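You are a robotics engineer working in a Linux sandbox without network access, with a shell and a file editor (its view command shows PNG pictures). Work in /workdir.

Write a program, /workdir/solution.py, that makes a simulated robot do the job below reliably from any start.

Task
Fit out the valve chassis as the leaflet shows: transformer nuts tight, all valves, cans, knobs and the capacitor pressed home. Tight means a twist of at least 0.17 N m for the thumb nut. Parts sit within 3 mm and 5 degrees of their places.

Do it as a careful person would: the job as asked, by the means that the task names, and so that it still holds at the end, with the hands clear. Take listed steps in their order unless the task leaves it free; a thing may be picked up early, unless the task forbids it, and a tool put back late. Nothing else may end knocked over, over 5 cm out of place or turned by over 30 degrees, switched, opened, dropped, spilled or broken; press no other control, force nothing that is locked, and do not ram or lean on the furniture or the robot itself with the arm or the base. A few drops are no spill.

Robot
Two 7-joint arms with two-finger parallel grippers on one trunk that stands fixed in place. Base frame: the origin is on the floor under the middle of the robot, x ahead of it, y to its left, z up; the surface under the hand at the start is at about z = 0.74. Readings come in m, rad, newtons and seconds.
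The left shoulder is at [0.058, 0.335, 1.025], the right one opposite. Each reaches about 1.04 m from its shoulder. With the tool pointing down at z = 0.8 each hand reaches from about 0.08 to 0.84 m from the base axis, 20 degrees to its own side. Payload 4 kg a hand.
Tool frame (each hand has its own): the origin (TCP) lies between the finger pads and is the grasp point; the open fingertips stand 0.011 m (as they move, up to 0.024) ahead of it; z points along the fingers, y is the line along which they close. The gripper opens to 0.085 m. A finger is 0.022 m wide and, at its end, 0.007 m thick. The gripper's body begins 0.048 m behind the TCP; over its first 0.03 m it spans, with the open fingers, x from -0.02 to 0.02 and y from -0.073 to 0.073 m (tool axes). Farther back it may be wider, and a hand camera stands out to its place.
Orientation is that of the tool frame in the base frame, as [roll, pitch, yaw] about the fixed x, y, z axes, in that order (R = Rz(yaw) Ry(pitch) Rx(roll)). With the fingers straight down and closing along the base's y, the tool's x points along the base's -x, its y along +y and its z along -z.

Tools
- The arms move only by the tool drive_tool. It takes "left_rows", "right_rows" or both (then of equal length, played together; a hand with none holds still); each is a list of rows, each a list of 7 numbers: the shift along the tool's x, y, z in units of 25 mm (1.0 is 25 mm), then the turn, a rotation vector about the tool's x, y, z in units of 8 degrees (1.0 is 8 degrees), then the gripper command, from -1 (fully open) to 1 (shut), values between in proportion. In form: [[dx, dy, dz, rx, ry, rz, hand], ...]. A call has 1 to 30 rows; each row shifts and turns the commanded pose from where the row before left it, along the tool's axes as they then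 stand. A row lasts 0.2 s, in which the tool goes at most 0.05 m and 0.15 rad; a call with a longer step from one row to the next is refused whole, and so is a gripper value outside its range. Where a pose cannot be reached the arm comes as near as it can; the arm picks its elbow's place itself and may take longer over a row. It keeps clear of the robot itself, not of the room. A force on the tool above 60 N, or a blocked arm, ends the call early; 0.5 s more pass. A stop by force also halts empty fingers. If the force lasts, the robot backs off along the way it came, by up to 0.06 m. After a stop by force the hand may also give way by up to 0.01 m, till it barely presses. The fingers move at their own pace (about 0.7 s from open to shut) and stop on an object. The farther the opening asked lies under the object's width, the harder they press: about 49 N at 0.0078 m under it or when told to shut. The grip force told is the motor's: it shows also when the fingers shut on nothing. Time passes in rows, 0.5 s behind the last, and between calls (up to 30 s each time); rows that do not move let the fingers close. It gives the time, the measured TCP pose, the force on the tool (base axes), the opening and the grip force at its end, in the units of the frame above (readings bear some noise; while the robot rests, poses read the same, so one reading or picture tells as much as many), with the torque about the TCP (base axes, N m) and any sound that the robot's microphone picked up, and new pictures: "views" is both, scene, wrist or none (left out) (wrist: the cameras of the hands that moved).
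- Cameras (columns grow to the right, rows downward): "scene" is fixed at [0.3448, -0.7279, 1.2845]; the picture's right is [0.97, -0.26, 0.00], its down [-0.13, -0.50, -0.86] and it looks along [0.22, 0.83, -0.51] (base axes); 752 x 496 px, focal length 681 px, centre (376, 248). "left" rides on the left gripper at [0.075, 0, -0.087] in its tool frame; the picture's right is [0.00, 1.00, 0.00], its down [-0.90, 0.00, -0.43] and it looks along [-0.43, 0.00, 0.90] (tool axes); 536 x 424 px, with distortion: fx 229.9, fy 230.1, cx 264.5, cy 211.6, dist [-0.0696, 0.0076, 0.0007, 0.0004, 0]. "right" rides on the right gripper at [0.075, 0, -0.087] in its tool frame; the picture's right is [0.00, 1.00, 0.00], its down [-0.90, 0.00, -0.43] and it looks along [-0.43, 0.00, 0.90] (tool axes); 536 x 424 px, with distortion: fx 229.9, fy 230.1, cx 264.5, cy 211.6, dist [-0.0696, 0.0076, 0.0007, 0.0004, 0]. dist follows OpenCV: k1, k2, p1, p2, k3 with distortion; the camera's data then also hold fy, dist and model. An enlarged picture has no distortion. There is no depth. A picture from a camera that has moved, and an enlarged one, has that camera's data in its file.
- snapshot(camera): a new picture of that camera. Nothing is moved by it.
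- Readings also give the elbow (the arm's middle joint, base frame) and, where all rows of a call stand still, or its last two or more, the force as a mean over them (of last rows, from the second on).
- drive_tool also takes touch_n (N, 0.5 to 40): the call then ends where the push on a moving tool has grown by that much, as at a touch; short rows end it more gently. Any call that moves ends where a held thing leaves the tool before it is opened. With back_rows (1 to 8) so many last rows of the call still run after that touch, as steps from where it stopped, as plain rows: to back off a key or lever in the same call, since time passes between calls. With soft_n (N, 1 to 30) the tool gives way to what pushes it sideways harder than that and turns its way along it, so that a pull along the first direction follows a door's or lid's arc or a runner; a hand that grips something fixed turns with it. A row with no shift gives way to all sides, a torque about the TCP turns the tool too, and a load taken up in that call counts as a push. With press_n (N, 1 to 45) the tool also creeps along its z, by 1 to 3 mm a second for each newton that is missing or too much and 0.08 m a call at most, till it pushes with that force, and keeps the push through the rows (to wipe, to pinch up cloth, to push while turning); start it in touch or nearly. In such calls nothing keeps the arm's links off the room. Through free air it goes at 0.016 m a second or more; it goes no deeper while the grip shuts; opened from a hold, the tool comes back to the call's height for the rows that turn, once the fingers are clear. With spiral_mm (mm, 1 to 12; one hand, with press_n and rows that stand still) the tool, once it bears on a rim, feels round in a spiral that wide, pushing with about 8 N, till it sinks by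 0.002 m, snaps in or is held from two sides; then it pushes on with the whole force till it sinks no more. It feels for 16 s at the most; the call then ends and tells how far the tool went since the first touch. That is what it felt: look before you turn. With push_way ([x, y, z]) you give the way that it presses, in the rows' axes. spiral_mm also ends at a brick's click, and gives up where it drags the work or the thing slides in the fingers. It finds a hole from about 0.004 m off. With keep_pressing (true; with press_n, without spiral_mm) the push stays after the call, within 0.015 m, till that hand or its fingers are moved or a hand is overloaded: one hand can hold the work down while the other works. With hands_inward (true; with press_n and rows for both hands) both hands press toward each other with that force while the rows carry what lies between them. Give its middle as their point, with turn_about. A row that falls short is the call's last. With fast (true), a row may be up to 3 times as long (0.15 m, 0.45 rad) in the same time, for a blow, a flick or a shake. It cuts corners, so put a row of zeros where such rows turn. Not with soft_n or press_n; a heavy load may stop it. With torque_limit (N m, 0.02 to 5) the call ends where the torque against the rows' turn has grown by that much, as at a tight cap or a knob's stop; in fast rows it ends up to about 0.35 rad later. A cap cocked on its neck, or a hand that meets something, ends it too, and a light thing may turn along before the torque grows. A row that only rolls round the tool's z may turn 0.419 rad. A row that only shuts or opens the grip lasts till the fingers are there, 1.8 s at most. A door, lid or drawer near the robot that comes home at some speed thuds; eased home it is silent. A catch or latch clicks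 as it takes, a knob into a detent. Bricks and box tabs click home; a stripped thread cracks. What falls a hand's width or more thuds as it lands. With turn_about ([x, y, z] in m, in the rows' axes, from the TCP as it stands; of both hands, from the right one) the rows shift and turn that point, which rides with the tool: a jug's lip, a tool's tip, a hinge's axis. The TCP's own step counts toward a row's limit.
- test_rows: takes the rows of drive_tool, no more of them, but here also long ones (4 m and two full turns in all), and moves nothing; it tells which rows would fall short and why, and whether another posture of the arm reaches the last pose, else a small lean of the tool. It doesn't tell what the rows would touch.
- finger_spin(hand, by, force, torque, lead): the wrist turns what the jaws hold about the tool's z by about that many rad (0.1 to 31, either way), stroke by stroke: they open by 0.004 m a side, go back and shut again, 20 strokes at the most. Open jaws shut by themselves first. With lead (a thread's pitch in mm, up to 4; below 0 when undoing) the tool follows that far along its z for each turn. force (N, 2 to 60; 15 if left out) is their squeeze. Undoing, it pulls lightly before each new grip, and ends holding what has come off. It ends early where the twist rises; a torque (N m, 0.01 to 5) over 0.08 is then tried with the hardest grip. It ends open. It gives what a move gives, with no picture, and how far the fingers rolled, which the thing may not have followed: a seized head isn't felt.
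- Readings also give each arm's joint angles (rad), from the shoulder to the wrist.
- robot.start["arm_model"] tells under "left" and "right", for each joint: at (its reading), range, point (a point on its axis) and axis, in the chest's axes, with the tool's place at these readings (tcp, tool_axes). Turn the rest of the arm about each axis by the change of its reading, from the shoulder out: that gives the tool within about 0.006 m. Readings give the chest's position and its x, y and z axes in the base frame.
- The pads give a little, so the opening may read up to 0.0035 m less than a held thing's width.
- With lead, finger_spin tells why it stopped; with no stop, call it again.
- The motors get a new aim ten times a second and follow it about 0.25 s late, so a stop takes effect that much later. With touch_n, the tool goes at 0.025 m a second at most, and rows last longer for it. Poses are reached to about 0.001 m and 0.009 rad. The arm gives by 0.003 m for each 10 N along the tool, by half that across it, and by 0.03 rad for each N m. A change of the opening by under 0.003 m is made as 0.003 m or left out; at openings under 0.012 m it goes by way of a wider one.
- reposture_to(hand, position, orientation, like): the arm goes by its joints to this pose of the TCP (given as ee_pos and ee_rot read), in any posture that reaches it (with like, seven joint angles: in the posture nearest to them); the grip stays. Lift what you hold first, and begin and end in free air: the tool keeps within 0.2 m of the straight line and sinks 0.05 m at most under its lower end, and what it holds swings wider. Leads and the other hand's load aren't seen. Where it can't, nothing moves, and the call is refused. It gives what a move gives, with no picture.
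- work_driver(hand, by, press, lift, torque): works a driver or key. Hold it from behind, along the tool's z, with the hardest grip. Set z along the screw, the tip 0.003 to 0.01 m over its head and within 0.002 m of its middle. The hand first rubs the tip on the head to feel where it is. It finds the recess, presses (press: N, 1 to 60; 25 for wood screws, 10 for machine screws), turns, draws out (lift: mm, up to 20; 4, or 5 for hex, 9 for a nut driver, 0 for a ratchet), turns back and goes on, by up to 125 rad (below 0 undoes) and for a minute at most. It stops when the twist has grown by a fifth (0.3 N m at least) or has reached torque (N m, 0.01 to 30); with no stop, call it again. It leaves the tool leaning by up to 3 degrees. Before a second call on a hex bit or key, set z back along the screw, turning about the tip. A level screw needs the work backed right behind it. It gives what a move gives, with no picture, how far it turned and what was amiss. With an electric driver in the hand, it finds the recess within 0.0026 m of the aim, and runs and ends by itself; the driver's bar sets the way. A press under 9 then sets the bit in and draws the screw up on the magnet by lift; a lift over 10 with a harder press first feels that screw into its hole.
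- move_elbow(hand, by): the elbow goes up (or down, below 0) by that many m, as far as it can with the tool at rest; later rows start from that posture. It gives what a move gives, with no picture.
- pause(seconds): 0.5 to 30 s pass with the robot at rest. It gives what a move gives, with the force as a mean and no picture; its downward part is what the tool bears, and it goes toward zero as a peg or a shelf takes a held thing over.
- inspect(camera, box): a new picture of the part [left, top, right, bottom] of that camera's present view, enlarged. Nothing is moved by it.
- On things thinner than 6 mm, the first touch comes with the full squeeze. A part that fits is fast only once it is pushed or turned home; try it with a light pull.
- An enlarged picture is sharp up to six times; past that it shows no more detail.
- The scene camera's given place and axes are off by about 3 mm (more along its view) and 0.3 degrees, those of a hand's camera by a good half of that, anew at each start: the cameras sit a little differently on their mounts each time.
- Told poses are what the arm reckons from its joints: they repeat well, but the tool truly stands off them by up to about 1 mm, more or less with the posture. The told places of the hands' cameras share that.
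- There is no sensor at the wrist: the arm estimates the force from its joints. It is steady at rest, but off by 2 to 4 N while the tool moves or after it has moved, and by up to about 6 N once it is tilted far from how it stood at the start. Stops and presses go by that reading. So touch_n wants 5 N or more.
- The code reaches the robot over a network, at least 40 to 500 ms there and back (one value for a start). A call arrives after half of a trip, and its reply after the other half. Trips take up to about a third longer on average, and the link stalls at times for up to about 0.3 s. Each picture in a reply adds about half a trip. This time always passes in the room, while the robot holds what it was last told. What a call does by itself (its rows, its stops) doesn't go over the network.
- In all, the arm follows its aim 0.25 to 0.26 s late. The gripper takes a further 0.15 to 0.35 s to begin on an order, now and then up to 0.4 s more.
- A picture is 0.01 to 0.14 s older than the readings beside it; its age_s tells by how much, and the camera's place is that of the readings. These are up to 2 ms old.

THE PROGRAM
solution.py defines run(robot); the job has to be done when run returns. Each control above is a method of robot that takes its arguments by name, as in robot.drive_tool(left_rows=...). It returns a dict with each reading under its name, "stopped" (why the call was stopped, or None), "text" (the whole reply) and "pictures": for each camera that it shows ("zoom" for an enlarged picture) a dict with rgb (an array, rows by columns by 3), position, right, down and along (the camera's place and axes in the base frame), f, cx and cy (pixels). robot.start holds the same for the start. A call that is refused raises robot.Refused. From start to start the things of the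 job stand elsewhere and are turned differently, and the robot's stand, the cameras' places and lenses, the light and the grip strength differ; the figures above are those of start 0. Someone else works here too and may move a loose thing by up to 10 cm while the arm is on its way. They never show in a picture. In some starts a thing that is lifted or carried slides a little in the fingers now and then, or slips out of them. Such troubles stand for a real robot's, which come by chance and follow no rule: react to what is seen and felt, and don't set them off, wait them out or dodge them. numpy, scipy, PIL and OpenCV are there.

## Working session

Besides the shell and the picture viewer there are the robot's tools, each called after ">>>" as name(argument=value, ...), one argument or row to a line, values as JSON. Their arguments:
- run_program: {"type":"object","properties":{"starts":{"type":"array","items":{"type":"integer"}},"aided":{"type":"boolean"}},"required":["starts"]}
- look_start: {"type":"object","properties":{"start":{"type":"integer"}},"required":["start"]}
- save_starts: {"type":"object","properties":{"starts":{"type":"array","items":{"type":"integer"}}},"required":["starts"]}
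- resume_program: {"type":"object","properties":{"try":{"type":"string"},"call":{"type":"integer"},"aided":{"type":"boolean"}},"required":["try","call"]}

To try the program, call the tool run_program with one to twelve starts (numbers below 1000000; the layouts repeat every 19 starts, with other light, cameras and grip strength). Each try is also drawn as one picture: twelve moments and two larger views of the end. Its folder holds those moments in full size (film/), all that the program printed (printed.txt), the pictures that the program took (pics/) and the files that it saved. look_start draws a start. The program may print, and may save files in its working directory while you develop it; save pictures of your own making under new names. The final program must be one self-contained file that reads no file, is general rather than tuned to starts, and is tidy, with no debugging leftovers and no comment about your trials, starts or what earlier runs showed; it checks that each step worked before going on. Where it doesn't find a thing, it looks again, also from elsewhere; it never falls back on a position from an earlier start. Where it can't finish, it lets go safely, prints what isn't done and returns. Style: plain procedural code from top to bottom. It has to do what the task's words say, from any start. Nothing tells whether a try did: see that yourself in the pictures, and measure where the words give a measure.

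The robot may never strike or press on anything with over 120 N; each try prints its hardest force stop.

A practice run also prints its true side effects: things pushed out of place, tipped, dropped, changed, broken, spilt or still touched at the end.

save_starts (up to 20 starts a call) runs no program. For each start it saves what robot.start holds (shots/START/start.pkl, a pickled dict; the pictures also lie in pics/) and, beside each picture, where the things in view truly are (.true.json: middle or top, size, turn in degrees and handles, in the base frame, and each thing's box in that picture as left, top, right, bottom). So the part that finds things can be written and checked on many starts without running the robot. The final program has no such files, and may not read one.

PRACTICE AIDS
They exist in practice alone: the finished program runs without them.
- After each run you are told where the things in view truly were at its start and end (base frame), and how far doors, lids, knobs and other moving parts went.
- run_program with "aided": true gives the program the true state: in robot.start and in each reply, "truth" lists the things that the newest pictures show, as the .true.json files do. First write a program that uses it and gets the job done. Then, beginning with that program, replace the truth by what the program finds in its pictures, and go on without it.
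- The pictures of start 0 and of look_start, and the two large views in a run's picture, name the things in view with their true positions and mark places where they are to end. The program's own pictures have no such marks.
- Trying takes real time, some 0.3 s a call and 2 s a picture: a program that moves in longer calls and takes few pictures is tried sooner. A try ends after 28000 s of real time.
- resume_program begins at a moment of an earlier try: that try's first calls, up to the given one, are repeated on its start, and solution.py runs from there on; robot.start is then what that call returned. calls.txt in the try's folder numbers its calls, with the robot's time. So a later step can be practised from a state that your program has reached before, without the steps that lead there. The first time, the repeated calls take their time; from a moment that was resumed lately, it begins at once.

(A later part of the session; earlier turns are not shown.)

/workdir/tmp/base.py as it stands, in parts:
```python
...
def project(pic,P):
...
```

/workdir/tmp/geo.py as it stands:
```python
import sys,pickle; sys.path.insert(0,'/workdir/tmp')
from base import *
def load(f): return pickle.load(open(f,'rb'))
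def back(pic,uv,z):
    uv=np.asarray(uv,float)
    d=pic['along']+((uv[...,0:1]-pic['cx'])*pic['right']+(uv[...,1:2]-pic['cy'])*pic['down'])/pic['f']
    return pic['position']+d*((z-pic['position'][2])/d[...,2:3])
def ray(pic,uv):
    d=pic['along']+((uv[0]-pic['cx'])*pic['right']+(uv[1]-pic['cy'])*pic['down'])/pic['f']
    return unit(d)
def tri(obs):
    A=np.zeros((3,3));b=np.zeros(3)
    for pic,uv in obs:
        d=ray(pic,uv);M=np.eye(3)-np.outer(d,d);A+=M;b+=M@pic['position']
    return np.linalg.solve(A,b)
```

>>> run_program(
  starts=[4,5,6,7,8,9,10,11],
  aided=true,
)

```text
start 4: the program ran to its end; ended at 21 s after 27 calls; force stops 0; side effects: none; picture: runs/006_start4/film.png
truly, at the start (base frame, m): valve chassis middle [0.432, 0.127, 0.785], turned -144.0 degrees; mains transformer middle [0.748, 0.517, 0.758], turned -109.0 degrees; small valve middle [0.727, 0.031, 0.749], turned 84.0 degrees; small valve middle [0.506, -0.24, 0.749], turned 171.0 degrees; small valve middle [0.756, -0.163, 0.749], turned 78.0 degrees; tall valve middle [0.68, -0.164, 0.751], turned -163.0 degrees; tall valve middle [0.699, -0.292, 0.751], turned 64.0 degrees; tall valve middle [0.765, -0.248, 0.751], turned 64.0 degrees; large valve middle [0.457, -0.141, 0.755], turned -2.0 degrees; copper coil can middle [0.733, 0.267, 0.753], turned 149.0 degrees; copper coil can middle [0.724, 0.358, 0.753], turned -118.0 degrees; smoothing capacitor middle [0.72, 0.149, 0.755], turned 12.0 degrees; screening can middle [0.669, -0.405, 0.753], turned 119.0 degrees; screening can middle [0.65, -0.007, 0.753], turned -135.0 degrees; screening can middle [0.753, -0.037, 0.753], turned 78.0 degrees; control knob middle [0.636, 0.538, 0.749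], turned -100.0 degrees
truly, at the end (base frame, m): valve chassis middle [0.432, 0.127, 0.785], turned -144.0 degrees; mains transformer middle [0.748, 0.517, 0.758], turned -109.0 degrees; small valve middle [0.727, 0.031, 0.749], turned 84.0 degrees; small valve middle [0.506, -0.24, 0.749], turned 171.0 degrees; small valve middle [0.756, -0.163, 0.749], turned 78.0 degrees; tall valve middle [0.68, -0.164, 0.751], turned -163.0 degrees; tall valve middle [0.699, -0.292, 0.751], turned 64.0 degrees; tall valve middle [0.765, -0.248, 0.751], turned 64.0 degrees; large valve middle [0.457, -0.141, 0.755], turned -2.0 degrees; copper coil can middle [0.733, 0.267, 0.753], turned 149.0 degrees; copper coil can middle [0.724, 0.358, 0.753], turned -118.0 degrees; smoothing capacitor middle [0.72, 0.149, 0.755], turned 12.0 degrees; screening can middle [0.669, -0.405, 0.753], turned 119.0 degrees; screening can middle [0.65, -0.007, 0.753], turned -135.0 degrees; screening can middle [0.753, -0.037, 0.753], turned 78.0 degrees; control knob middle [0.636, 0.538, 0.749], turned -100.0 degrees

start 5: the program ran to its end; ended at 32 s after 27 calls; force stops 0; side effects: none; picture: runs/006_start5/film.png
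truly, at the start (base frame, m): valve chassis middle [0.499, 0.186, 0.785], turned 80.0 degrees; mains transformer middle [0.722, 0.63, 0.758], turned -38.0 degrees; small valve middle [0.57, -0.307, 0.749], turned 157.0 degrees; small valve middle [0.67, 0.072, 0.749], turned 130.0 degrees; small valve middle [0.652, 0.012, 0.749], turned 66.0 degrees; tall valve middle [0.492, -0.013, 0.751], turned -88.0 degrees; tall valve middle [0.726, 0.161, 0.751], turned 36.0 degrees; tall valve middle [0.831, -0.216, 0.751], turned 46.0 degrees; large valve middle [0.83, -0.292, 0.755], turned -40.0 degrees; copper coil can middle [0.645, 0.129, 0.753], turned 31.0 degrees; copper coil can middle [0.68, 0.461, 0.753], turned -177.0 degrees; smoothing capacitor middle [0.665, 0.539, 0.755], turned -23.0 degrees; screening can middle [0.353, -0.038, 0.753], turned -18.0 degrees; screening can middle [0.655, -0.369, 0.753], turned 81.0 degrees; screening can middle [0.767, -0.038, 0.753], turned 63.0 degrees; control knob middle [0.651, 0.222, 0.749], turned -141.0 degrees
truly, at the end (base frame, m): valve chassis middle [0.499, 0.186, 0.785], turned 80.0 degrees; mains transformer middle [0.722, 0.63, 0.758], turned -38.0 degrees; small valve middle [0.57, -0.307, 0.749], turned 157.0 degrees; small valve middle [0.67, 0.072, 0.749], turned 130.0 degrees; small valve middle [0.652, 0.012, 0.749], turned 66.0 degrees; tall valve middle [0.492, -0.013, 0.751], turned -88.0 degrees; tall valve middle [0.726, 0.161, 0.751], turned 36.0 degrees; tall valve middle [0.831, -0.216, 0.751], turned 46.0 degrees; large valve middle [0.83, -0.292, 0.755], turned -40.0 degrees; copper coil can middle [0.645, 0.129, 0.753], turned 31.0 degrees; copper coil can middle [0.68, 0.461,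 0.753], turned -177.0 degrees; smoothing capacitor middle [0.665, 0.539, 0.755], turned -23.0 degrees; screening can middle [0.353, -0.038, 0.753], turned -18.0 degrees; screening can middle [0.655, -0.369, 0.753], turned 81.0 degrees; screening can middle [0.767, -0.038, 0.753], turned 63.0 degrees; control knob middle [0.651, 0.222, 0.749], turned -141.0 degrees

start 6: the program ran to its end; ended at 25 s after 27 calls; force stops 0; side effects: none; picture: runs/006_start6/film.png
truly, at the start (base frame, m): valve chassis middle [0.519, 0.024, 0.785], turned -3.0 degrees; mains transformer middle [0.846, 0.338, 0.758], turned 90.0 degrees; small valve middle [0.659, -0.169, 0.749], turned 101.0 degrees; small valve middle [0.477, -0.116, 0.749], turned -175.0 degrees; small valve middle [0.495, -0.217, 0.749], turned -42.0 degrees; tall valve middle [0.593, -0.461, 0.751], turned 32.0 degrees; tall valve middle [0.699, -0.427, 0.751], turned -139.0 degrees; tall valve middle [0.495, -0.27, 0.751], turned 145.0 degrees; large valve middle [0.769, -0.176, 0.755], turned 27.0 degrees; copper coil can middle [0.514, 0.315, 0.753], turned 88.0 degrees; copper coil can middle [0.485, 0.185, 0.753], turned 57.0 degrees; smoothing capacitor middle [0.371, 0.236, 0.755], turned -135.0 degrees; screening can middle [0.831, -0.334, 0.753], turned -48.0 degrees; screening can middle [0.717, -0.306, 0.753], turned 161.0 degrees; screening can middle [0.738, -0.08, 0.753], turned 157.0 degrees; control knob middle [0.769, 0.009, 0.749], turned -29.0 degrees
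truly, at the end (base frame, m): valve chassis middle [0.519, 0.024, 0.785], turned -3.0 degrees; mains transformer middle [0.846, 0.338, 0.758], turned 90.0 degrees; small valve middle [0.659, -0.169, 0.749], turned 101.0 degrees; small valve middle [0.477, -0.116, 0.749], turned -175.0 degrees; small valve middle [0.495, -0.217, 0.749], turned -42.0 degrees; tall valve middle [0.593, -0.461, 0.751], turned 32.0 degrees; tall valve middle [0.699, -0.427, 0.751], turned -139.0 degrees; tall valve middle [0.495, -0.27, 0.751], turned 145.0 degrees; large valve middle [0.769, -0.176, 0.755], turned 27.0 degrees; copper coil can middle [0.514, 0.315, 0.753], turned 88.0 degrees; copper coil can middle [0.485, 0.185, 0.753], turned 57.0 degrees; smoothing capacitor middle [0.371, 0.236, 0.755], turned -135.0 degrees; screening can middle [0.831, -0.334, 0.753], turned -48.0 degrees; screening can middle [0.717, -0.306, 0.753], turned 161.0 degrees; screening can middle [0.738, -0.08, 0.753], turned 157.0 degrees; control knob middle [0.769, 0.009, 0.749], turned -29.0 degrees

start 7: the program ran to its end; ended at 31 s after 27 calls; force stops 0; side effects: none; picture: runs/006_start7/film.png
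truly, at the start (base frame, m): valve chassis middle [0.514, 0.19, 0.785], turned -3.0 degrees; mains transformer middle [0.745, 0.612, 0.758], turned -2.0 degrees; small valve middle [0.555, 0.061, 0.749], turned 50.0 degrees; small valve middle [0.486, -0.133, 0.749], turned 118.0 degrees; small valve middle [0.699, -0.213, 0.749], turned -18.0 degrees; tall valve middle [0.739, -0.041, 0.751], turned 79.0 degrees; tall valve middle [0.551, -0.32, 0.751], turned -23.0 degrees; tall valve middle [0.501, -0.066, 0.751], turned 60.0 degrees; large valve middle [0.853, -0.223, 0.755], turned -138.0 degrees; copper coil can middle [0.483, 0.349, 0.753], turned -15.0 degrees; copper coil can middle [0.707, 0.238, 0.753], turned -106.0 degrees; smoothing capacitor middle [0.673, 0.524, 0.755], turned -35.0 degrees; screening can middle [0.616, 0.039, 0.753], turned 71.0 degrees; screening can middle [0.825, -0.126, 0.753], turned 41.0 degrees; screening can middle [0.618, -0.346, 0.753], turned -49.0 degrees; control knob middle [0.737, 0.35, 0.749], turned -79.0 degrees
truly, at the end (base frame, m): valve chassis middle [0.514, 0.19, 0.785], turned -3.0 degrees; mains transformer middle [0.745, 0.612, 0.758], turned -2.0 degrees; small valve middle [0.555, 0.061, 0.749], turned 50.0 degrees; small valve middle [0.486, -0.133, 0.749], turned 118.0 degrees; small valve middle [0.699, -0.213, 0.749], turned -18.0 degrees; tall valve middle [0.739, -0.041, 0.751], turned 79.0 degrees; tall valve middle [0.551, -0.32, 0.751], turned -23.0 degrees; tall valve middle [0.501, -0.066, 0.751], turned 60.0 degrees; large valve middle [0.853, -0.223, 0.755], turned -138.0 degrees; copper coil can middle [0.483, 0.349, 0.753], turned -15.0 degrees; copper coil can middle [0.707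, 0.238, 0.753], turned -106.0 degrees; smoothing capacitor middle [0.673, 0.524, 0.755], turned -35.0 degrees; screening can middle [0.616, 0.039, 0.753], turned 71.0 degrees; screening can middle [0.825, -0.126, 0.753], turned 41.0 degrees; screening can middle [0.618, -0.346, 0.753], turned -49.0 degrees; control knob middle [0.737, 0.35, 0.749], turned -79.0 degrees

start 8: the program ran to its end; ended at 18 s after 27 calls; force stops 0; side effects: none; picture: runs/006_start8/film.png
truly, at the start (base frame, m): valve chassis middle [0.59, 0.0, 0.785], turned -90.0 degrees; mains transformer middle [0.708, 0.21, 0.758], turned -154.0 degrees; small valve middle [0.725, -0.153, 0.749], turned -34.0 degrees; small valve middle [0.751, -0.298, 0.749], turned -12.0 degrees; small valve middle [0.711, -0.328, 0.749], turned -38.0 degrees; tall valve middle [0.747, -0.429, 0.751], turned 155.0 degrees; tall valve middle [0.762, -0.04, 0.751], turned 8.0 degrees; tall valve middle [0.8, -0.269, 0.751], turned 161.0 degrees; large valve middle [0.373, -0.309, 0.755], turned -26.0 degrees; copper coil can middle [0.521, 0.204, 0.753], turned -29.0 degrees; copper coil can middle [0.517, 0.45, 0.753], turned 175.0 degrees; smoothing capacitor middle [0.716, 0.32, 0.755], turned -10.0 degrees; screening can middle [0.737, 0.051, 0.753], turned 93.0 degrees; screening can middle [0.747, -0.1, 0.753], turned -77.0 degrees; screening can middle [0.751, -0.353, 0.753], turned 10.0 degrees; control knob middle [0.752, 0.381, 0.749], turned -47.0 degrees
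truly, at the end (base frame, m): valve chassis middle [0.59, 0.0, 0.785], turned -90.0 degrees; mains transformer middle [0.708, 0.21, 0.758], turned -154.0 degrees; small valve middle [0.725, -0.153, 0.749], turned -34.0 degrees; small valve middle [0.751, -0.298, 0.749], turned -12.0 degrees; small valve middle [0.711, -0.328, 0.749], turned -38.0 degrees; tall valve middle [0.747, -0.429, 0.751], turned 155.0 degrees; tall valve middle [0.762, -0.04, 0.751], turned 8.0 degrees; tall valve middle [0.8, -0.269, 0.751], turned 161.0 degrees; large valve middle [0.373, -0.309, 0.755], turned -26.0 degrees; copper coil can middle [0.521, 0.204, 0.753], turned -29.0 degrees; copper coil can middle [0.517, 0.45, 0.753], turned 175.0 degrees; smoothing capacitor middle [0.716, 0.32, 0.755], turned -10.0 degrees; screening can middle [0.737, 0.051, 0.753], turned 93.0 degrees; screening can middle [0.747, -0.1, 0.753], turned -77.0 degrees; screening can middle [0.751, -0.353, 0.753], turned 10.0 degrees; control knob middle [0.752, 0.381, 0.749], turned -47.0 degrees

start 9: the program ran to its end; ended at 21 s after 27 calls; force stops 0; side effects: none; picture: runs/006_start9/film.png
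truly, at the start (base frame, m): valve chassis middle [0.558, 0.105, 0.785], turned -99.0 degrees; mains transformer middle [0.759, 0.478, 0.758], turned -23.0 degrees; small valve middle [0.719, -0.045, 0.749], turned 99.0 degrees; small valve middle [0.77, -0.335, 0.749], turned 61.0 degrees; small valve middle [0.499, -0.239, 0.749], turned -87.0 degrees; tall valve middle [0.838, -0.3, 0.751], turned 7.0 degrees; tall valve middle [0.733, 0.067, 0.751], turned -18.0 degrees; tall valve middle [0.753, -0.142, 0.751], turned -79.0 degrees; large valve middle [0.494, -0.295, 0.755], turned 88.0 degrees; copper coil can middle [0.728, 0.231, 0.753], turned 75.0 degrees; copper coil can middle [0.491, 0.442, 0.753], turned 16.0 degrees; smoothing capacitor middle [0.668, 0.369, 0.755], turned -65.0 degrees; screening can middle [0.689, -0.105, 0.753], turned 64.0 degrees; screening can middle [0.786, -0.198, 0.753], turned 167.0 degrees; screening can middle [0.785, -0.275, 0.753], turned -10.0 degrees; control knob middle [0.585, 0.558, 0.749], turned 104.0 degrees
truly, at the end (base frame, m): valve chassis middle [0.558, 0.105, 0.785], turned -99.0 degrees; mains transformer middle [0.759, 0.478, 0.758], turned -23.0 degrees; small valve middle [0.719, -0.045, 0.749], turned 99.0 degrees; small valve middle [0.77, -0.335, 0.749], turned 61.0 degrees; small valve middle [0.499, -0.239, 0.749], turned -87.0 degrees; tall valve middle [0.838, -0.3, 0.751], turned 7.0 degrees; tall valve middle [0.733, 0.067, 0.751], turned -18.0 degrees; tall valve middle [0.753, -0.142, 0.751], turned -79.0 degrees; large valve middle [0.494, -0.295, 0.755], turned 88.0 degrees; copper coil can middle [0.728, 0.231, 0.753], turned 75.0 degrees; copper coil can middle [0.491, 0.442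, 0.753], turned 16.0 degrees; smoothing capacitor middle [0.668, 0.369, 0.755], turned -65.0 degrees; screening can middle [0.689, -0.105, 0.753], turned 64.0 degrees; screening can middle [0.786, -0.198, 0.753], turned 167.0 degrees; screening can middle [0.785, -0.275, 0.753], turned -10.0 degrees; control knob middle [0.585, 0.558, 0.749], turned 104.0 degrees

start 10: the program ran to its end; ended at 24 s after 27 calls; force stops 0; side effects: none; picture: runs/006_start10/film.png
truly, at the start (base frame, m): valve chassis middle [0.467, 0.119, 0.785], turned 49.0 degrees; mains transformer middle [0.67, 0.511, 0.758], turned 90.0 degrees; small valve middle [0.706, -0.346, 0.749], turned 91.0 degrees; small valve middle [0.709, -0.003, 0.749], turned 63.0 degrees; small valve middle [0.758, -0.303, 0.749], turned 65.0 degrees; tall valve middle [0.748, -0.185, 0.751], turned -133.0 degrees; tall valve middle [0.487, -0.267, 0.751], turned -146.0 degrees; tall valve middle [0.633, -0.373, 0.751], turned -163.0 degrees; large valve middle [0.842, -0.218, 0.755], turned 134.0 degrees; copper coil can middle [0.862, 0.419, 0.753], turned -27.0 degrees; copper coil can middle [0.689, 0.306, 0.753], turned 123.0 degrees; smoothing capacitor middle [0.478, 0.542, 0.755], turned 42.0 degrees; screening can middle [0.731, 0.153, 0.753], turned -75.0 degrees; screening can middle [0.471, -0.102, 0.753], turned 93.0 degrees; screening can middle [0.704, -0.249, 0.769], turned -97.0 degrees; control knob middle [0.716, 0.413, 0.749], turned -75.0 degrees
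truly, at the end (base frame, m): valve chassis middle [0.467, 0.119, 0.785], turned 49.0 degrees; mains transformer middle [0.67, 0.511, 0.758], turned 90.0 degrees; small valve middle [0.706, -0.346, 0.749], turned 91.0 degrees; small valve middle [0.709, -0.003, 0.749], turned 63.0 degrees; small valve middle [0.758, -0.303, 0.749], turned 65.0 degrees; tall valve middle [0.748, -0.185, 0.751], turned -133.0 degrees; tall valve middle [0.487, -0.267, 0.751], turned -146.0 degrees; tall valve middle [0.633, -0.373, 0.751], turned -163.0 degrees; large valve middle [0.842, -0.218, 0.755], turned 134.0 degrees; copper coil can middle [0.862, 0.419, 0.753], turned -27.0 degrees; copper coil can middle [0.689, 0.306, 0.753], turned 123.0 degrees; smoothing capacitor middle [0.478, 0.542, 0.755], turned 42.0 degrees; screening can middle [0.731, 0.153, 0.753], turned -75.0 degrees; screening can middle [0.471, -0.102, 0.753], turned 93.0 degrees; screening can middle [0.704, -0.249, 0.769], turned -97.0 degrees; control knob middle [0.716, 0.413, 0.749], turned -75.0 degrees

start 11: the program ran to its end; ended at 23 s after 27 calls; force stops 0; side effects: none; picture: runs/006_start11/film.png
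truly, at the start (base frame, m): valve chassis middle [0.528, 0.115, 0.785], turned -65.0 degrees; mains transformer middle [0.756, 0.463, 0.758], turned 178.0 degrees; small valve middle [0.688, -0.177, 0.749], turned 79.0 degrees; small valve middle [0.753, -0.198, 0.749], turned -91.0 degrees; small valve middle [0.482, -0.288, 0.749], turned 132.0 degrees; tall valve middle [0.744, -0.28, 0.751], turned 74.0 degrees; tall valve middle [0.738, -0.114, 0.751], turned 176.0 degrees; tall valve middle [0.729, -0.327, 0.751], turned 133.0 degrees; large valve middle [0.506, -0.384, 0.755], turned 120.0 degrees; copper coil can middle [0.795, 0.365, 0.753], turned -121.0 degrees; copper coil can middle [0.674, 0.521, 0.753], turned 72.0 degrees; smoothing capacitor middle [0.516, 0.571, 0.755], turned 88.0 degrees; screening can middle [0.828, -0.164, 0.753], turned -132.0 degrees; screening can middle [0.73, 0.029, 0.753], turned 168.0 degrees; screening can middle [0.741, -0.38, 0.753], turned 135.0 degrees; control knob middle [0.715, 0.143, 0.749], turned -50.0 degrees
truly, at the end (base frame, m): valve chassis middle [0.528, 0.115, 0.785], turned -65.0 degrees; mains transformer middle [0.756, 0.463, 0.758], turned 178.0 degrees; small valve middle [0.688, -0.177, 0.749], turned 79.0 degrees; small valve middle [0.753, -0.198, 0.749], turned -91.0 degrees; small valve middle [0.482, -0.288, 0.749], turned 132.0 degrees; tall valve middle [0.744, -0.28, 0.751], turned 74.0 degrees; tall valve middle [0.738, -0.114, 0.751], turned 176.0 degrees; tall valve middle [0.729, -0.327, 0.751], turned 133.0 degrees; large valve middle [0.506, -0.384, 0.755], turned 120.0 degrees; copper coil can middle [0.795, 0.365, 0.753], turned -121.0 degrees; copper coil can middle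 [0.674, 0.521, 0.753], turned 72.0 degrees; smoothing capacitor middle [0.516, 0.571, 0.755], turned 88.0 degrees; screening can middle [0.828, -0.164, 0.753], turned -132.0 degrees; screening can middle [0.73, 0.029, 0.753], turned 168.0 degrees; screening can middle [0.741, -0.38, 0.753], turned 135.0 degrees; control knob middle [0.715, 0.143, 0.749], turned -50.0 degrees
```

>>> run_program(
  starts=[12,13,14,15,16,17,18],
  aided=true,
)

```text
start 12: the program ran to its end; ended at 20 s after 27 calls; force stops 0; side effects: none; picture: runs/007_start12/film.png
truly, at the start (base frame, m): valve chassis middle [0.572, 0.131, 0.785], turned -177.0 degrees; mains transformer middle [0.788, 0.356, 0.758], turned 110.0 degrees; small valve middle [0.736, -0.289, 0.749], turned 76.0 degrees; small valve middle [0.554, -0.338, 0.749], turned 111.0 degrees; small valve middle [0.639, -0.394, 0.749], turned 68.0 degrees; tall valve middle [0.748, -0.158, 0.751], turned 88.0 degrees; tall valve middle [0.524, -0.056, 0.751], turned -135.0 degrees; tall valve middle [0.757, -0.231, 0.751], turned -101.0 degrees; large valve middle [0.735, -0.071, 0.755], turned 133.0 degrees; copper coil can middle [0.852, 0.515, 0.753], turned 22.0 degrees; copper coil can middle [0.883, 0.42, 0.753], turned 122.0 degrees; smoothing capacitor middle [0.469, 0.473, 0.755], turned -167.0 degrees; screening can middle [0.492, -0.156, 0.753], turned 68.0 degrees; screening can middle [0.797, -0.412, 0.753], turned 60.0 degrees; screening can middle [0.84, -0.277, 0.753], turned -81.0 degrees; control knob middle [0.696, 0.461, 0.749], turned 106.0 degrees
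truly, at the end (base frame, m): valve chassis middle [0.572, 0.131, 0.785], turned -177.0 degrees; mains transformer middle [0.788, 0.356, 0.758], turned 110.0 degrees; small valve middle [0.736, -0.289, 0.749], turned 76.0 degrees; small valve middle [0.554, -0.338, 0.749], turned 111.0 degrees; small valve middle [0.639, -0.394, 0.749], turned 68.0 degrees; tall valve middle [0.748, -0.158, 0.751], turned 88.0 degrees; tall valve middle [0.524, -0.056, 0.751], turned -135.0 degrees; tall valve middle [0.757, -0.231, 0.751], turned -101.0 degrees; large valve middle [0.735, -0.071, 0.755], turned 133.0 degrees; copper coil can middle [0.852, 0.515, 0.753], turned 22.0 degrees; copper coil can middle [0.883, 0.42, 0.753], turned 122.0 degrees; smoothing capacitor middle [0.469, 0.473, 0.755], turned -167.0 degrees; screening can middle [0.492, -0.156, 0.753], turned 68.0 degrees; screening can middle [0.797, -0.412, 0.753], turned 60.0 degrees; screening can middle [0.84, -0.277, 0.753], turned -81.0 degrees; control knob middle [0.696, 0.461, 0.749], turned 106.0 degrees

start 13: the program ran to its end; ended at 25 s after 27 calls; force stops 0; side effects: none; picture: runs/007_start13/film.png
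truly, at the start (base frame, m): valve chassis middle [0.59, 0.0, 0.785], turned -90.0 degrees; mains transformer middle [0.702, 0.471, 0.758], turned 108.0 degrees; small valve middle [0.746, -0.099, 0.749], turned -145.0 degrees; small valve middle [0.791, -0.381, 0.749], turned 85.0 degrees; small valve middle [0.478, -0.273, 0.749], turned 108.0 degrees; tall valve middle [0.718, 0.091, 0.751], turned 120.0 degrees; tall valve middle [0.685, -0.44, 0.751], turned -149.0 degrees; tall valve middle [0.479, -0.187, 0.751], turned -125.0 degrees; large valve middle [0.391, -0.234, 0.755], turned 167.0 degrees; copper coil can middle [0.684, 0.254, 0.753], turned 39.0 degrees; copper coil can middle [0.499, 0.415, 0.753], turned 89.0 degrees; smoothing capacitor middle [0.372, 0.369, 0.755], turned 60.0 degrees; screening can middle [0.724, -0.201, 0.753], turned -35.0 degrees; screening can middle [0.717, -0.386, 0.753], turned -8.0 degrees; screening can middle [0.869, -0.382, 0.753], turned 9.0 degrees; control knob middle [0.405, 0.255, 0.749], turned 97.0 degrees
truly, at the end (base frame, m): valve chassis middle [0.59, 0.0, 0.785], turned -90.0 degrees; mains transformer middle [0.702, 0.471, 0.758], turned 108.0 degrees; small valve middle [0.746, -0.099, 0.749], turned -145.0 degrees; small valve middle [0.791, -0.381, 0.749], turned 85.0 degrees; small valve middle [0.478, -0.273, 0.749], turned 108.0 degrees; tall valve middle [0.718, 0.091, 0.751], turned 120.0 degrees; tall valve middle [0.685, -0.44, 0.751], turned -149.0 degrees; tall valve middle [0.479, -0.187, 0.751], turned -125.0 degrees; large valve middle [0.391, -0.234, 0.755], turned 167.0 degrees; copper coil can middle [0.684, 0.254, 0.753], turned 39.0 degrees; copper coil can middle [0.499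, 0.415, 0.753], turned 89.0 degrees; smoothing capacitor middle [0.372, 0.369, 0.755], turned 60.0 degrees; screening can middle [0.724, -0.201, 0.753], turned -35.0 degrees; screening can middle [0.717, -0.386, 0.753], turned -8.0 degrees; screening can middle [0.869, -0.382, 0.753], turned 9.0 degrees; control knob middle [0.405, 0.255, 0.749], turned 97.0 degrees

start 14: the program ran to its end; ended at 28 s after 27 calls; force stops 0; side effects: none; picture: runs/007_start14/film.png
truly, at the start (base frame, m): valve chassis middle [0.498, 0.107, 0.785], turned -6.0 degrees; mains transformer middle [0.477, 0.299, 0.758], turned -29.0 degrees; small valve middle [0.489, -0.059, 0.749], turned 159.0 degrees; small valve middle [0.607, -0.333, 0.749], turned 100.0 degrees; small valve middle [0.585, -0.022, 0.749], turned 64.0 degrees; tall valve middle [0.804, -0.168, 0.751], turned 87.0 degrees; tall valve middle [0.694, -0.323, 0.751], turned -87.0 degrees; tall valve middle [0.755, -0.209, 0.751], turned 13.0 degrees; large valve middle [0.798, -0.078, 0.755], turned 98.0 degrees; copper coil can middle [0.48, 0.533, 0.753], turned -143.0 degrees; copper coil can middle [0.743, 0.118, 0.753], turned 145.0 degrees; smoothing capacitor middle [0.473, 0.631, 0.755], turned 36.0 degrees; screening can middle [0.404, -0.071, 0.753], turned 169.0 degrees; screening can middle [0.699, -0.123, 0.769], turned -98.0 degrees; screening can middle [0.747, -0.004, 0.753], turned -48.0 degrees; control knob middle [0.691, 0.565, 0.749], turned 99.0 degrees
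truly, at the end (base frame, m): valve chassis middle [0.498, 0.107, 0.785], turned -6.0 degrees; mains transformer middle [0.477, 0.299, 0.758], turned -29.0 degrees; small valve middle [0.489, -0.059, 0.749], turned 159.0 degrees; small valve middle [0.607, -0.333, 0.749], turned 100.0 degrees; small valve middle [0.585, -0.022, 0.749], turned 64.0 degrees; tall valve middle [0.804, -0.168, 0.751], turned 87.0 degrees; tall valve middle [0.694, -0.323, 0.751], turned -87.0 degrees; tall valve middle [0.755, -0.209, 0.751], turned 13.0 degrees; large valve middle [0.798, -0.078, 0.755], turned 98.0 degrees; copper coil can middle [0.48, 0.533, 0.753], turned -143.0 degrees; copper coil can middle [0.743, 0.118, 0.753], turned 145.0 degrees; smoothing capacitor middle [0.473, 0.631, 0.755], turned 36.0 degrees; screening can middle [0.404, -0.071, 0.753], turned 169.0 degrees; screening can middle [0.699, -0.123, 0.769], turned -98.0 degrees; screening can middle [0.747, -0.004, 0.753], turned -48.0 degrees; control knob middle [0.691, 0.565, 0.749], turned 99.0 degrees

start 15: the program ran to its end; ended at 19 s after 27 calls; force stops 0; side effects: none; picture: runs/007_start15/film.png
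truly, at the start (base frame, m): valve chassis middle [0.593, 0.096, 0.785], turned -90.0 degrees; mains transformer middle [0.719, 0.457, 0.758], turned -85.0 degrees; small valve middle [0.497, -0.141, 0.749], turned 179.0 degrees; small valve middle [0.638, -0.397, 0.749], turned -157.0 degrees; small valve middle [0.675, -0.144, 0.749], turned 168.0 degrees; tall valve middle [0.513, -0.261, 0.751], turned 175.0 degrees; tall valve middle [0.733, -0.103, 0.751], turned -63.0 degrees; tall valve middle [0.705, -0.372, 0.751], turned -47.0 degrees; large valve middle [0.342, -0.091, 0.755], turned -170.0 degrees; copper coil can middle [0.464, 0.505, 0.753], turned 133.0 degrees; copper coil can middle [0.485, 0.3, 0.753], turned -4.0 degrees; smoothing capacitor middle [0.655, 0.328, 0.755], turned 117.0 degrees; screening can middle [0.914, -0.147, 0.753], turned 131.0 degrees; screening can middle [0.812, -0.152, 0.769], turned -114.0 degrees; screening can middle [0.778, -0.225, 0.753], turned 87.0 degrees; control knob middle [0.74, 0.229, 0.749], turned 18.0 degrees
truly, at the end (base frame, m): valve chassis middle [0.593, 0.096, 0.785], turned -90.0 degrees; mains transformer middle [0.719, 0.457, 0.758], turned -85.0 degrees; small valve middle [0.497, -0.141, 0.749], turned 179.0 degrees; small valve middle [0.638, -0.397, 0.749], turned -157.0 degrees; small valve middle [0.675, -0.144, 0.749], turned 168.0 degrees; tall valve middle [0.513, -0.261, 0.751], turned 175.0 degrees; tall valve middle [0.733, -0.103, 0.751], turned -63.0 degrees; tall valve middle [0.705, -0.372, 0.751], turned -47.0 degrees; large valve middle [0.342, -0.091, 0.755], turned -170.0 degrees; copper coil can middle [0.464, 0.505, 0.753], turned 133.0 degrees; copper coil can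 middle [0.485, 0.3, 0.753], turned -4.0 degrees; smoothing capacitor middle [0.655, 0.328, 0.755], turned 117.0 degrees; screening can middle [0.914, -0.147, 0.753], turned 131.0 degrees; screening can middle [0.812, -0.152, 0.769], turned -114.0 degrees; screening can middle [0.778, -0.225, 0.753], turned 87.0 degrees; control knob middle [0.74, 0.229, 0.749], turned 18.0 degrees

start 16: the program ran to its end; ended at 27 s after 27 calls; force stops 0; side effects: none; picture: runs/007_start16/film.png
truly, at the start (base frame, m): valve chassis middle [0.478, 0.227, 0.785], turned 18.0 degrees; mains transformer middle [0.756, 0.637, 0.758], turned -86.0 degrees; small valve middle [0.739, 0.077, 0.749], turned 93.0 degrees; small valve middle [0.762, -0.24, 0.749], turned -153.0 degrees; small valve middle [0.721, -0.224, 0.749], turned 129.0 degrees; tall valve middle [0.503, -0.075, 0.751], turned 171.0 degrees; tall valve middle [0.767, -0.105, 0.751], turned -125.0 degrees; tall valve middle [0.696, 0.031, 0.751], turned 111.0 degrees; large valve middle [0.516, -0.274, 0.755], turned -134.0 degrees; copper coil can middle [0.677, 0.523, 0.753], turned -28.0 degrees; copper coil can middle [0.416, 0.577, 0.753], turned -128.0 degrees; smoothing capacitor middle [0.38, 0.453, 0.755], turned -32.0 degrees; screening can middle [0.792, -0.003, 0.753], turned -24.0 degrees; screening can middle [0.697, 0.146, 0.753], turned -60.0 degrees; screening can middle [0.71, -0.12, 0.753], turned 27.0 degrees; control knob middle [0.444, 0.381, 0.749], turned 173.0 degrees
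truly, at the end (base frame, m): valve chassis middle [0.478, 0.227, 0.785], turned 18.0 degrees; mains transformer middle [0.756, 0.637, 0.758], turned -86.0 degrees; small valve middle [0.739, 0.077, 0.749], turned 93.0 degrees; small valve middle [0.762, -0.24, 0.749], turned -153.0 degrees; small valve middle [0.721, -0.224, 0.749], turned 129.0 degrees; tall valve middle [0.503, -0.075, 0.751], turned 171.0 degrees; tall valve middle [0.767, -0.105, 0.751], turned -125.0 degrees; tall valve middle [0.696, 0.031, 0.751], turned 111.0 degrees; large valve middle [0.516, -0.274, 0.755], turned -134.0 degrees; copper coil can middle [0.677, 0.523, 0.753], turned -28.0 degrees; copper coil can middle [0.416, 0.577, 0.753], turned -128.0 degrees; smoothing capacitor middle [0.38, 0.453, 0.755], turned -32.0 degrees; screening can middle [0.792, -0.003, 0.753], turned -24.0 degrees; screening can middle [0.697, 0.146, 0.753], turned -60.0 degrees; screening can middle [0.71, -0.12, 0.753], turned 27.0 degrees; control knob middle [0.444, 0.381, 0.749], turned 173.0 degrees

start 17: the program ran to its end; ended at 24 s after 27 calls; force stops 0; side effects: none; picture: runs/007_start17/film.png
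truly, at the start (base frame, m): valve chassis middle [0.533, 0.15, 0.785], turned 179.0 degrees; mains transformer middle [0.856, 0.422, 0.758], turned -12.0 degrees; small valve middle [0.541, -0.247, 0.749], turned -14.0 degrees; small valve middle [0.749, -0.049, 0.749], turned 168.0 degrees; small valve middle [0.73, 0.023, 0.749], turned -48.0 degrees; tall valve middle [0.641, -0.023, 0.751], turned -22.0 degrees; tall valve middle [0.682, 0.041, 0.751], turned 124.0 degrees; tall valve middle [0.746, -0.159, 0.751], turned -88.0 degrees; large valve middle [0.477, -0.381, 0.755], turned -76.0 degrees; copper coil can middle [0.638, 0.296, 0.753], turned 44.0 degrees; copper coil can middle [0.732, 0.3, 0.753], turned 131.0 degrees; smoothing capacitor middle [0.614, 0.566, 0.755], turned 4.0 degrees; screening can middle [0.513, -0.008, 0.753], turned -26.0 degrees; screening can middle [0.419, -0.054, 0.753], turned 43.0 degrees; screening can middle [0.894, -0.235, 0.753], turned 158.0 degrees; control knob middle [0.427, 0.364, 0.749], turned 162.0 degrees
truly, at the end (base frame, m): valve chassis middle [0.533, 0.15, 0.785], turned 179.0 degrees; mains transformer middle [0.856, 0.422, 0.758], turned -12.0 degrees; small valve middle [0.541, -0.247, 0.749], turned -14.0 degrees; small valve middle [0.749, -0.049, 0.749], turned 168.0 degrees; small valve middle [0.73, 0.023, 0.749], turned -48.0 degrees; tall valve middle [0.641, -0.023, 0.751], turned -22.0 degrees; tall valve middle [0.682, 0.041, 0.751], turned 124.0 degrees; tall valve middle [0.746, -0.159, 0.751], turned -88.0 degrees; large valve middle [0.477, -0.381, 0.755], turned -76.0 degrees; copper coil can middle [0.638, 0.296, 0.753], turned 44.0 degrees; copper coil can middle [0.732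, 0.3, 0.753], turned 131.0 degrees; smoothing capacitor middle [0.614, 0.566, 0.755], turned 4.0 degrees; screening can middle [0.513, -0.008, 0.753], turned -26.0 degrees; screening can middle [0.419, -0.054, 0.753], turned 43.0 degrees; screening can middle [0.894, -0.235, 0.753], turned 158.0 degrees; control knob middle [0.427, 0.364, 0.749], turned 162.0 degrees

start 18: the program ran to its end; ended at 31 s after 27 calls; force stops 0; side effects: none; picture: runs/007_start18/film.png
truly, at the start (base frame, m): valve chassis middle [0.558, -0.012, 0.785], turned -1.0 degrees; mains transformer middle [0.662, 0.139, 0.758], turned -10.0 degrees; small valve middle [0.786, -0.412, 0.749], turned -64.0 degrees; small valve middle [0.853, -0.354, 0.749], turned 161.0 degrees; small valve middle [0.755, -0.36, 0.749], turned 134.0 degrees; tall valve middle [0.768, -0.028, 0.751], turned -118.0 degrees; tall valve middle [0.656, -0.482, 0.751], turned -77.0 degrees; tall valve middle [0.68, -0.335, 0.785], turned -90.0 degrees; large valve middle [0.484, -0.303, 0.755], turned 121.0 degrees; copper coil can middle [0.445, 0.136, 0.753], turned -153.0 degrees; copper coil can middle [0.746, 0.397, 0.753], turned 55.0 degrees; smoothing capacitor middle [0.785, 0.277, 0.755], turned -22.0 degrees; screening can middle [0.782, -0.313, 0.753], turned -168.0 degrees; screening can middle [0.671, -0.143, 0.753], turned -156.0 degrees; screening can middle [0.785, -0.202, 0.753], turned -87.0 degrees; control knob middle [0.509, 0.368, 0.749], turned 64.0 degrees
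truly, at the end (base frame, m): valve chassis middle [0.558, -0.012, 0.785], turned -1.0 degrees; mains transformer middle [0.662, 0.139, 0.758], turned -10.0 degrees; small valve middle [0.786, -0.412, 0.749], turned -64.0 degrees; small valve middle [0.853, -0.354, 0.749], turned 161.0 degrees; small valve middle [0.755, -0.36, 0.749], turned 134.0 degrees; tall valve middle [0.768, -0.028, 0.751], turned -118.0 degrees; tall valve middle [0.656, -0.482, 0.751], turned -77.0 degrees; tall valve middle [0.68, -0.335, 0.785], turned -90.0 degrees; large valve middle [0.484, -0.303, 0.755], turned 121.0 degrees; copper coil can middle [0.445, 0.136, 0.753], turned -153.0 degrees; copper coil can middle [0.746, 0.397, 0.753], turned 55.0 degrees; smoothing capacitor middle [0.785, 0.277, 0.755], turned -22.0 degrees; screening can middle [0.782, -0.313, 0.753], turned -168.0 degrees; screening can middle [0.671, -0.143, 0.753], turned -156.0 degrees; screening can middle [0.785, -0.202, 0.753], turned -87.0 degrees; control knob middle [0.509, 0.368, 0.749], turned 64.0 degrees
```

```bash
cd /workdir; mkdir -p data; for i in $(seq 0 18); do cp runs/00[567]_start$i/survey.pkl data/survey$i.pkl; done
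cat > tmp/mosaic.py <<'E'
import sys; sys.path.insert(0,'/workdir/tmp')
from geo import *
def mosaic(pics,z=0.752,res=0.001,x0=.27,x1=1.0,y0=-.6,y1=.72):
    Y,X=np.meshgrid(np.arange(y1,y0,-res),np.arange(x1,x0,-res))
    P=np.stack([X,Y,0*X+z],-1);out=np.zeros(X.shape+(3,),np.uint8);best=np.full(X.shape,9.)
    for p in pics:
        uv=project(p,P).astype(np.float32)-.5
        h,w=p['rgb'].shape[:2]
        ok=(uv[...,0]>0)&(uv[...,0]<w-1)&(uv[...,1]>0)&(uv[...,1]<h-1)
        d=np.hypot(X-p['position'][0],Y-p['position'][1]);ok&=d<best
        im=cv2.remap(p['rgb'],uv[...,0],uv[...,1],cv2.INTER_LINEAR)
        out[ok]=im[ok];best[ok]=d[ok]
    return out
if __name__=='__main__':
    L=[]
    for i in map(int,sys.argv[2:]):
        m=mosaic(load(f'/workdir/data/survey{i}.pkl')['pics'],res=.0017)[:,:,::-1].copy();cv2.putText(m,str(i),(10,30),0,1,(255,255,255),2);L.append(m)
    if len(L)%2: L.append(0*L[0])
    cv2.imwrite(sys.argv[1],np.vstack([np.hstack(L[i:i+2]) for i in range(0,len(L),2)]))
E
python3 tmp/mosaic.py tmp/a.png 0 2 3 5 8 9;python3 tmp/mosaic.py tmp/b.png 10 12 13 15 17 18
```

```text
(no output)
```

View /workdir/tmp/a.png

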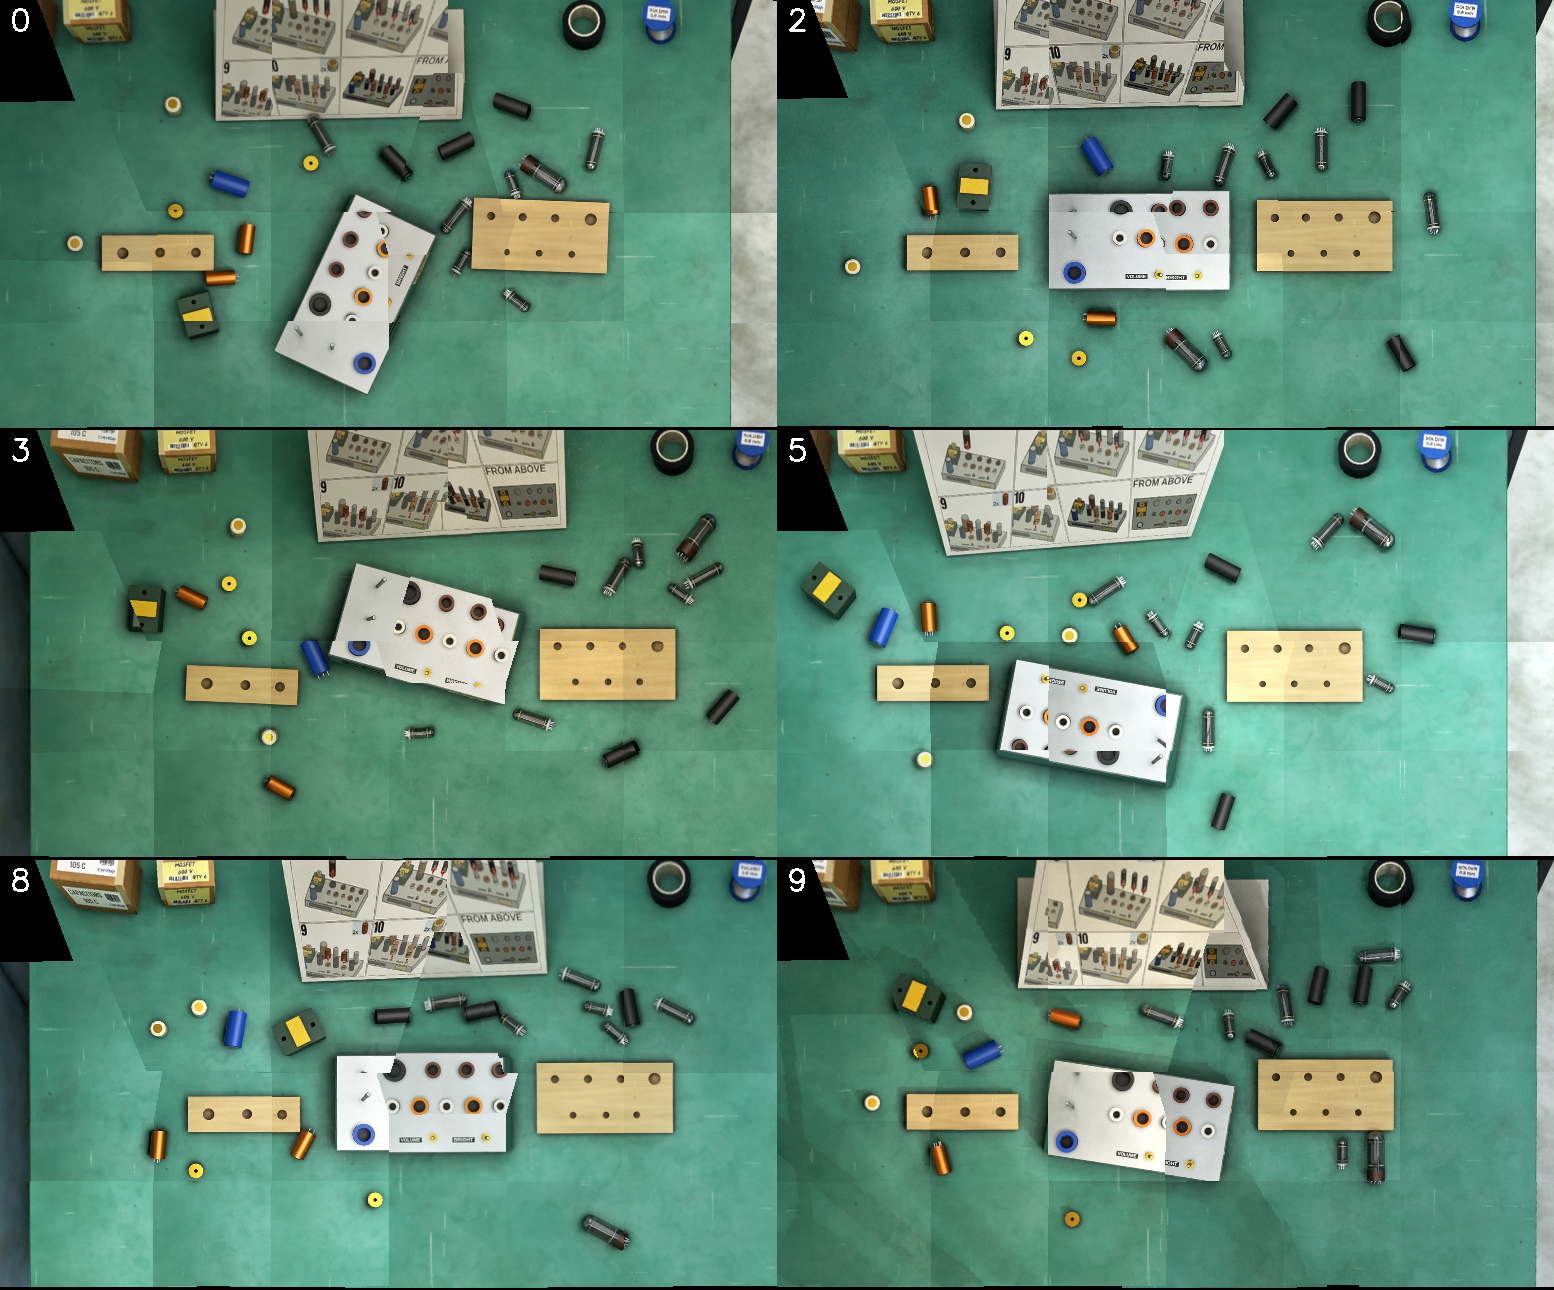

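View /workdir/tmp/b.png

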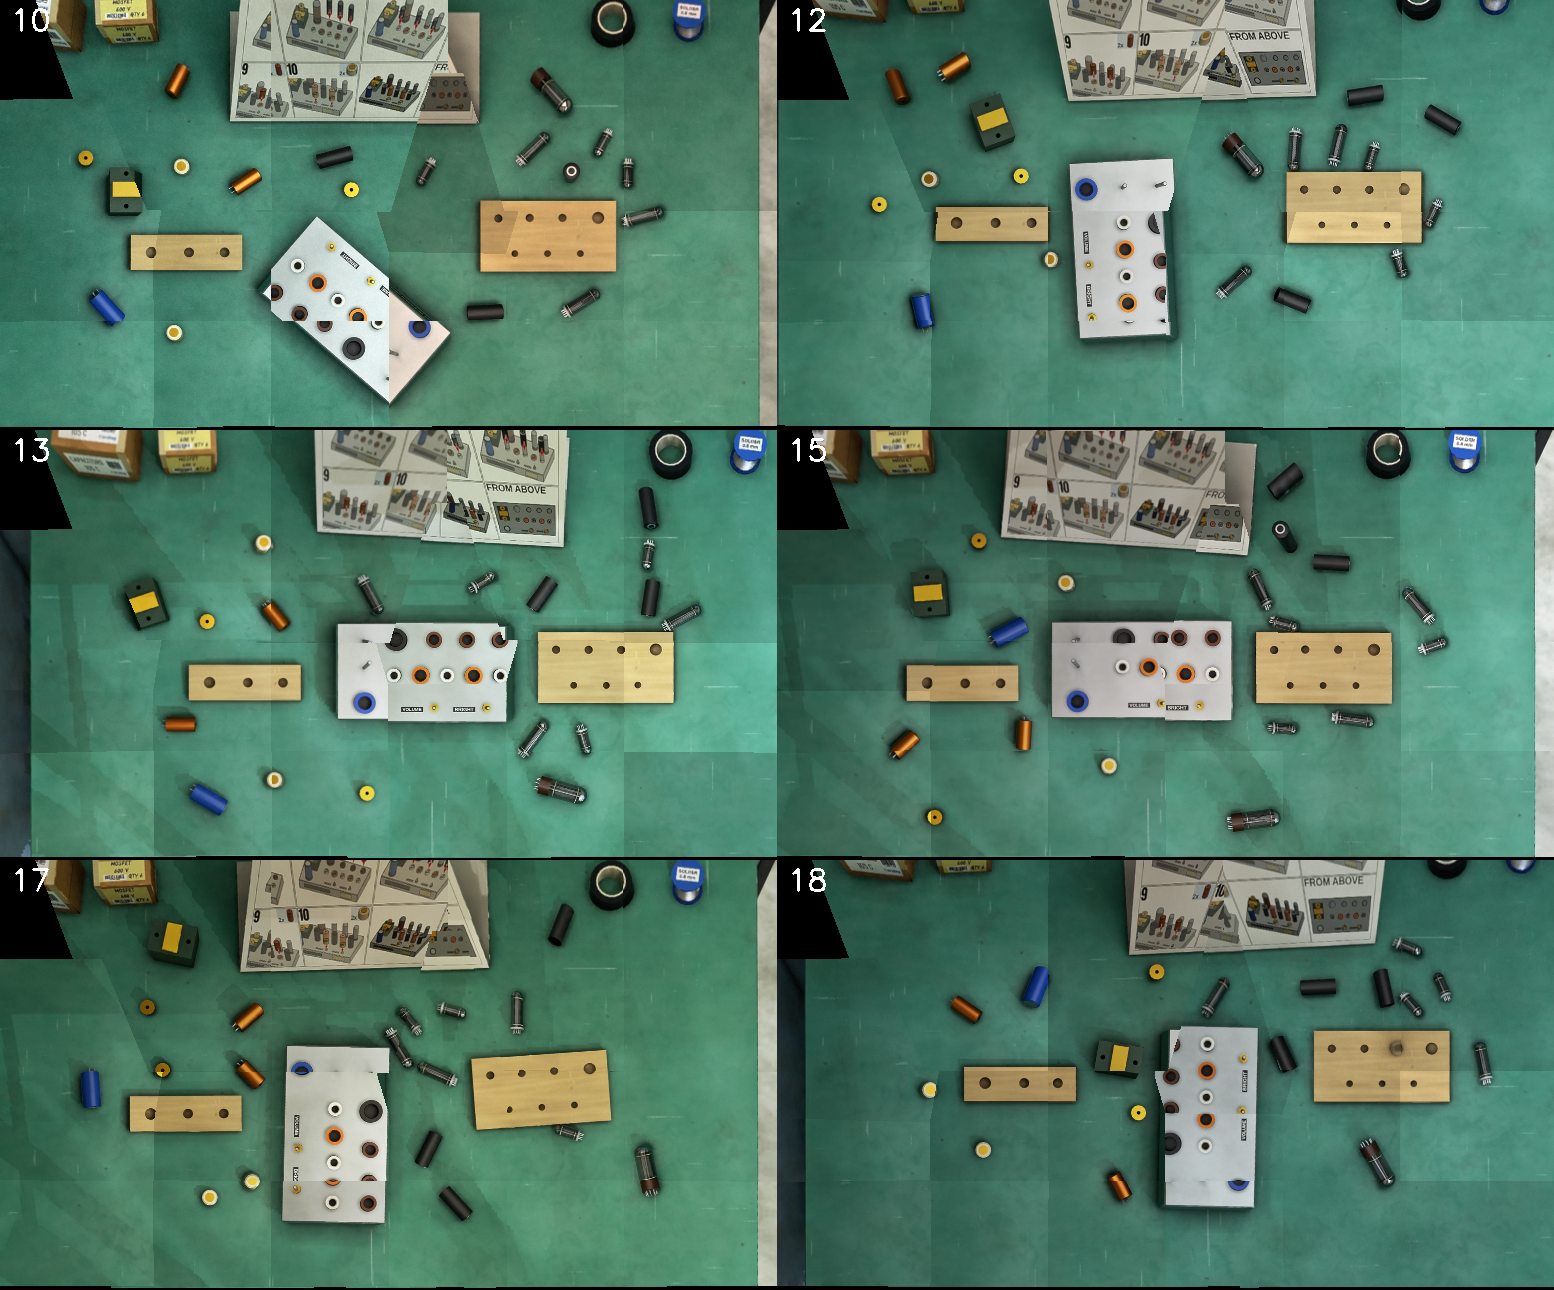

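```bash
cd /workdir; python3 - <<'E'
import sys; sys.path.insert(0,'/workdir/tmp')
from geo import *
L=[]
for p in load('data/survey18.pkl')['pics']:
    u,v=project(p,[.68,-.335,.785])
    if 20<u<516 and 20<v<404:
        im=cv2.copyMakeBorder(p['rgb'],100,100,100,100,0)[int(v):int(v)+200,int(u):int(u)+200,::-1];L.append(cv2.resize(im,None,fx=1.6,fy=1.6))
cv2.imwrite('tmp/a.png',np.hstack(L))
E
```

```text
(no output)
```

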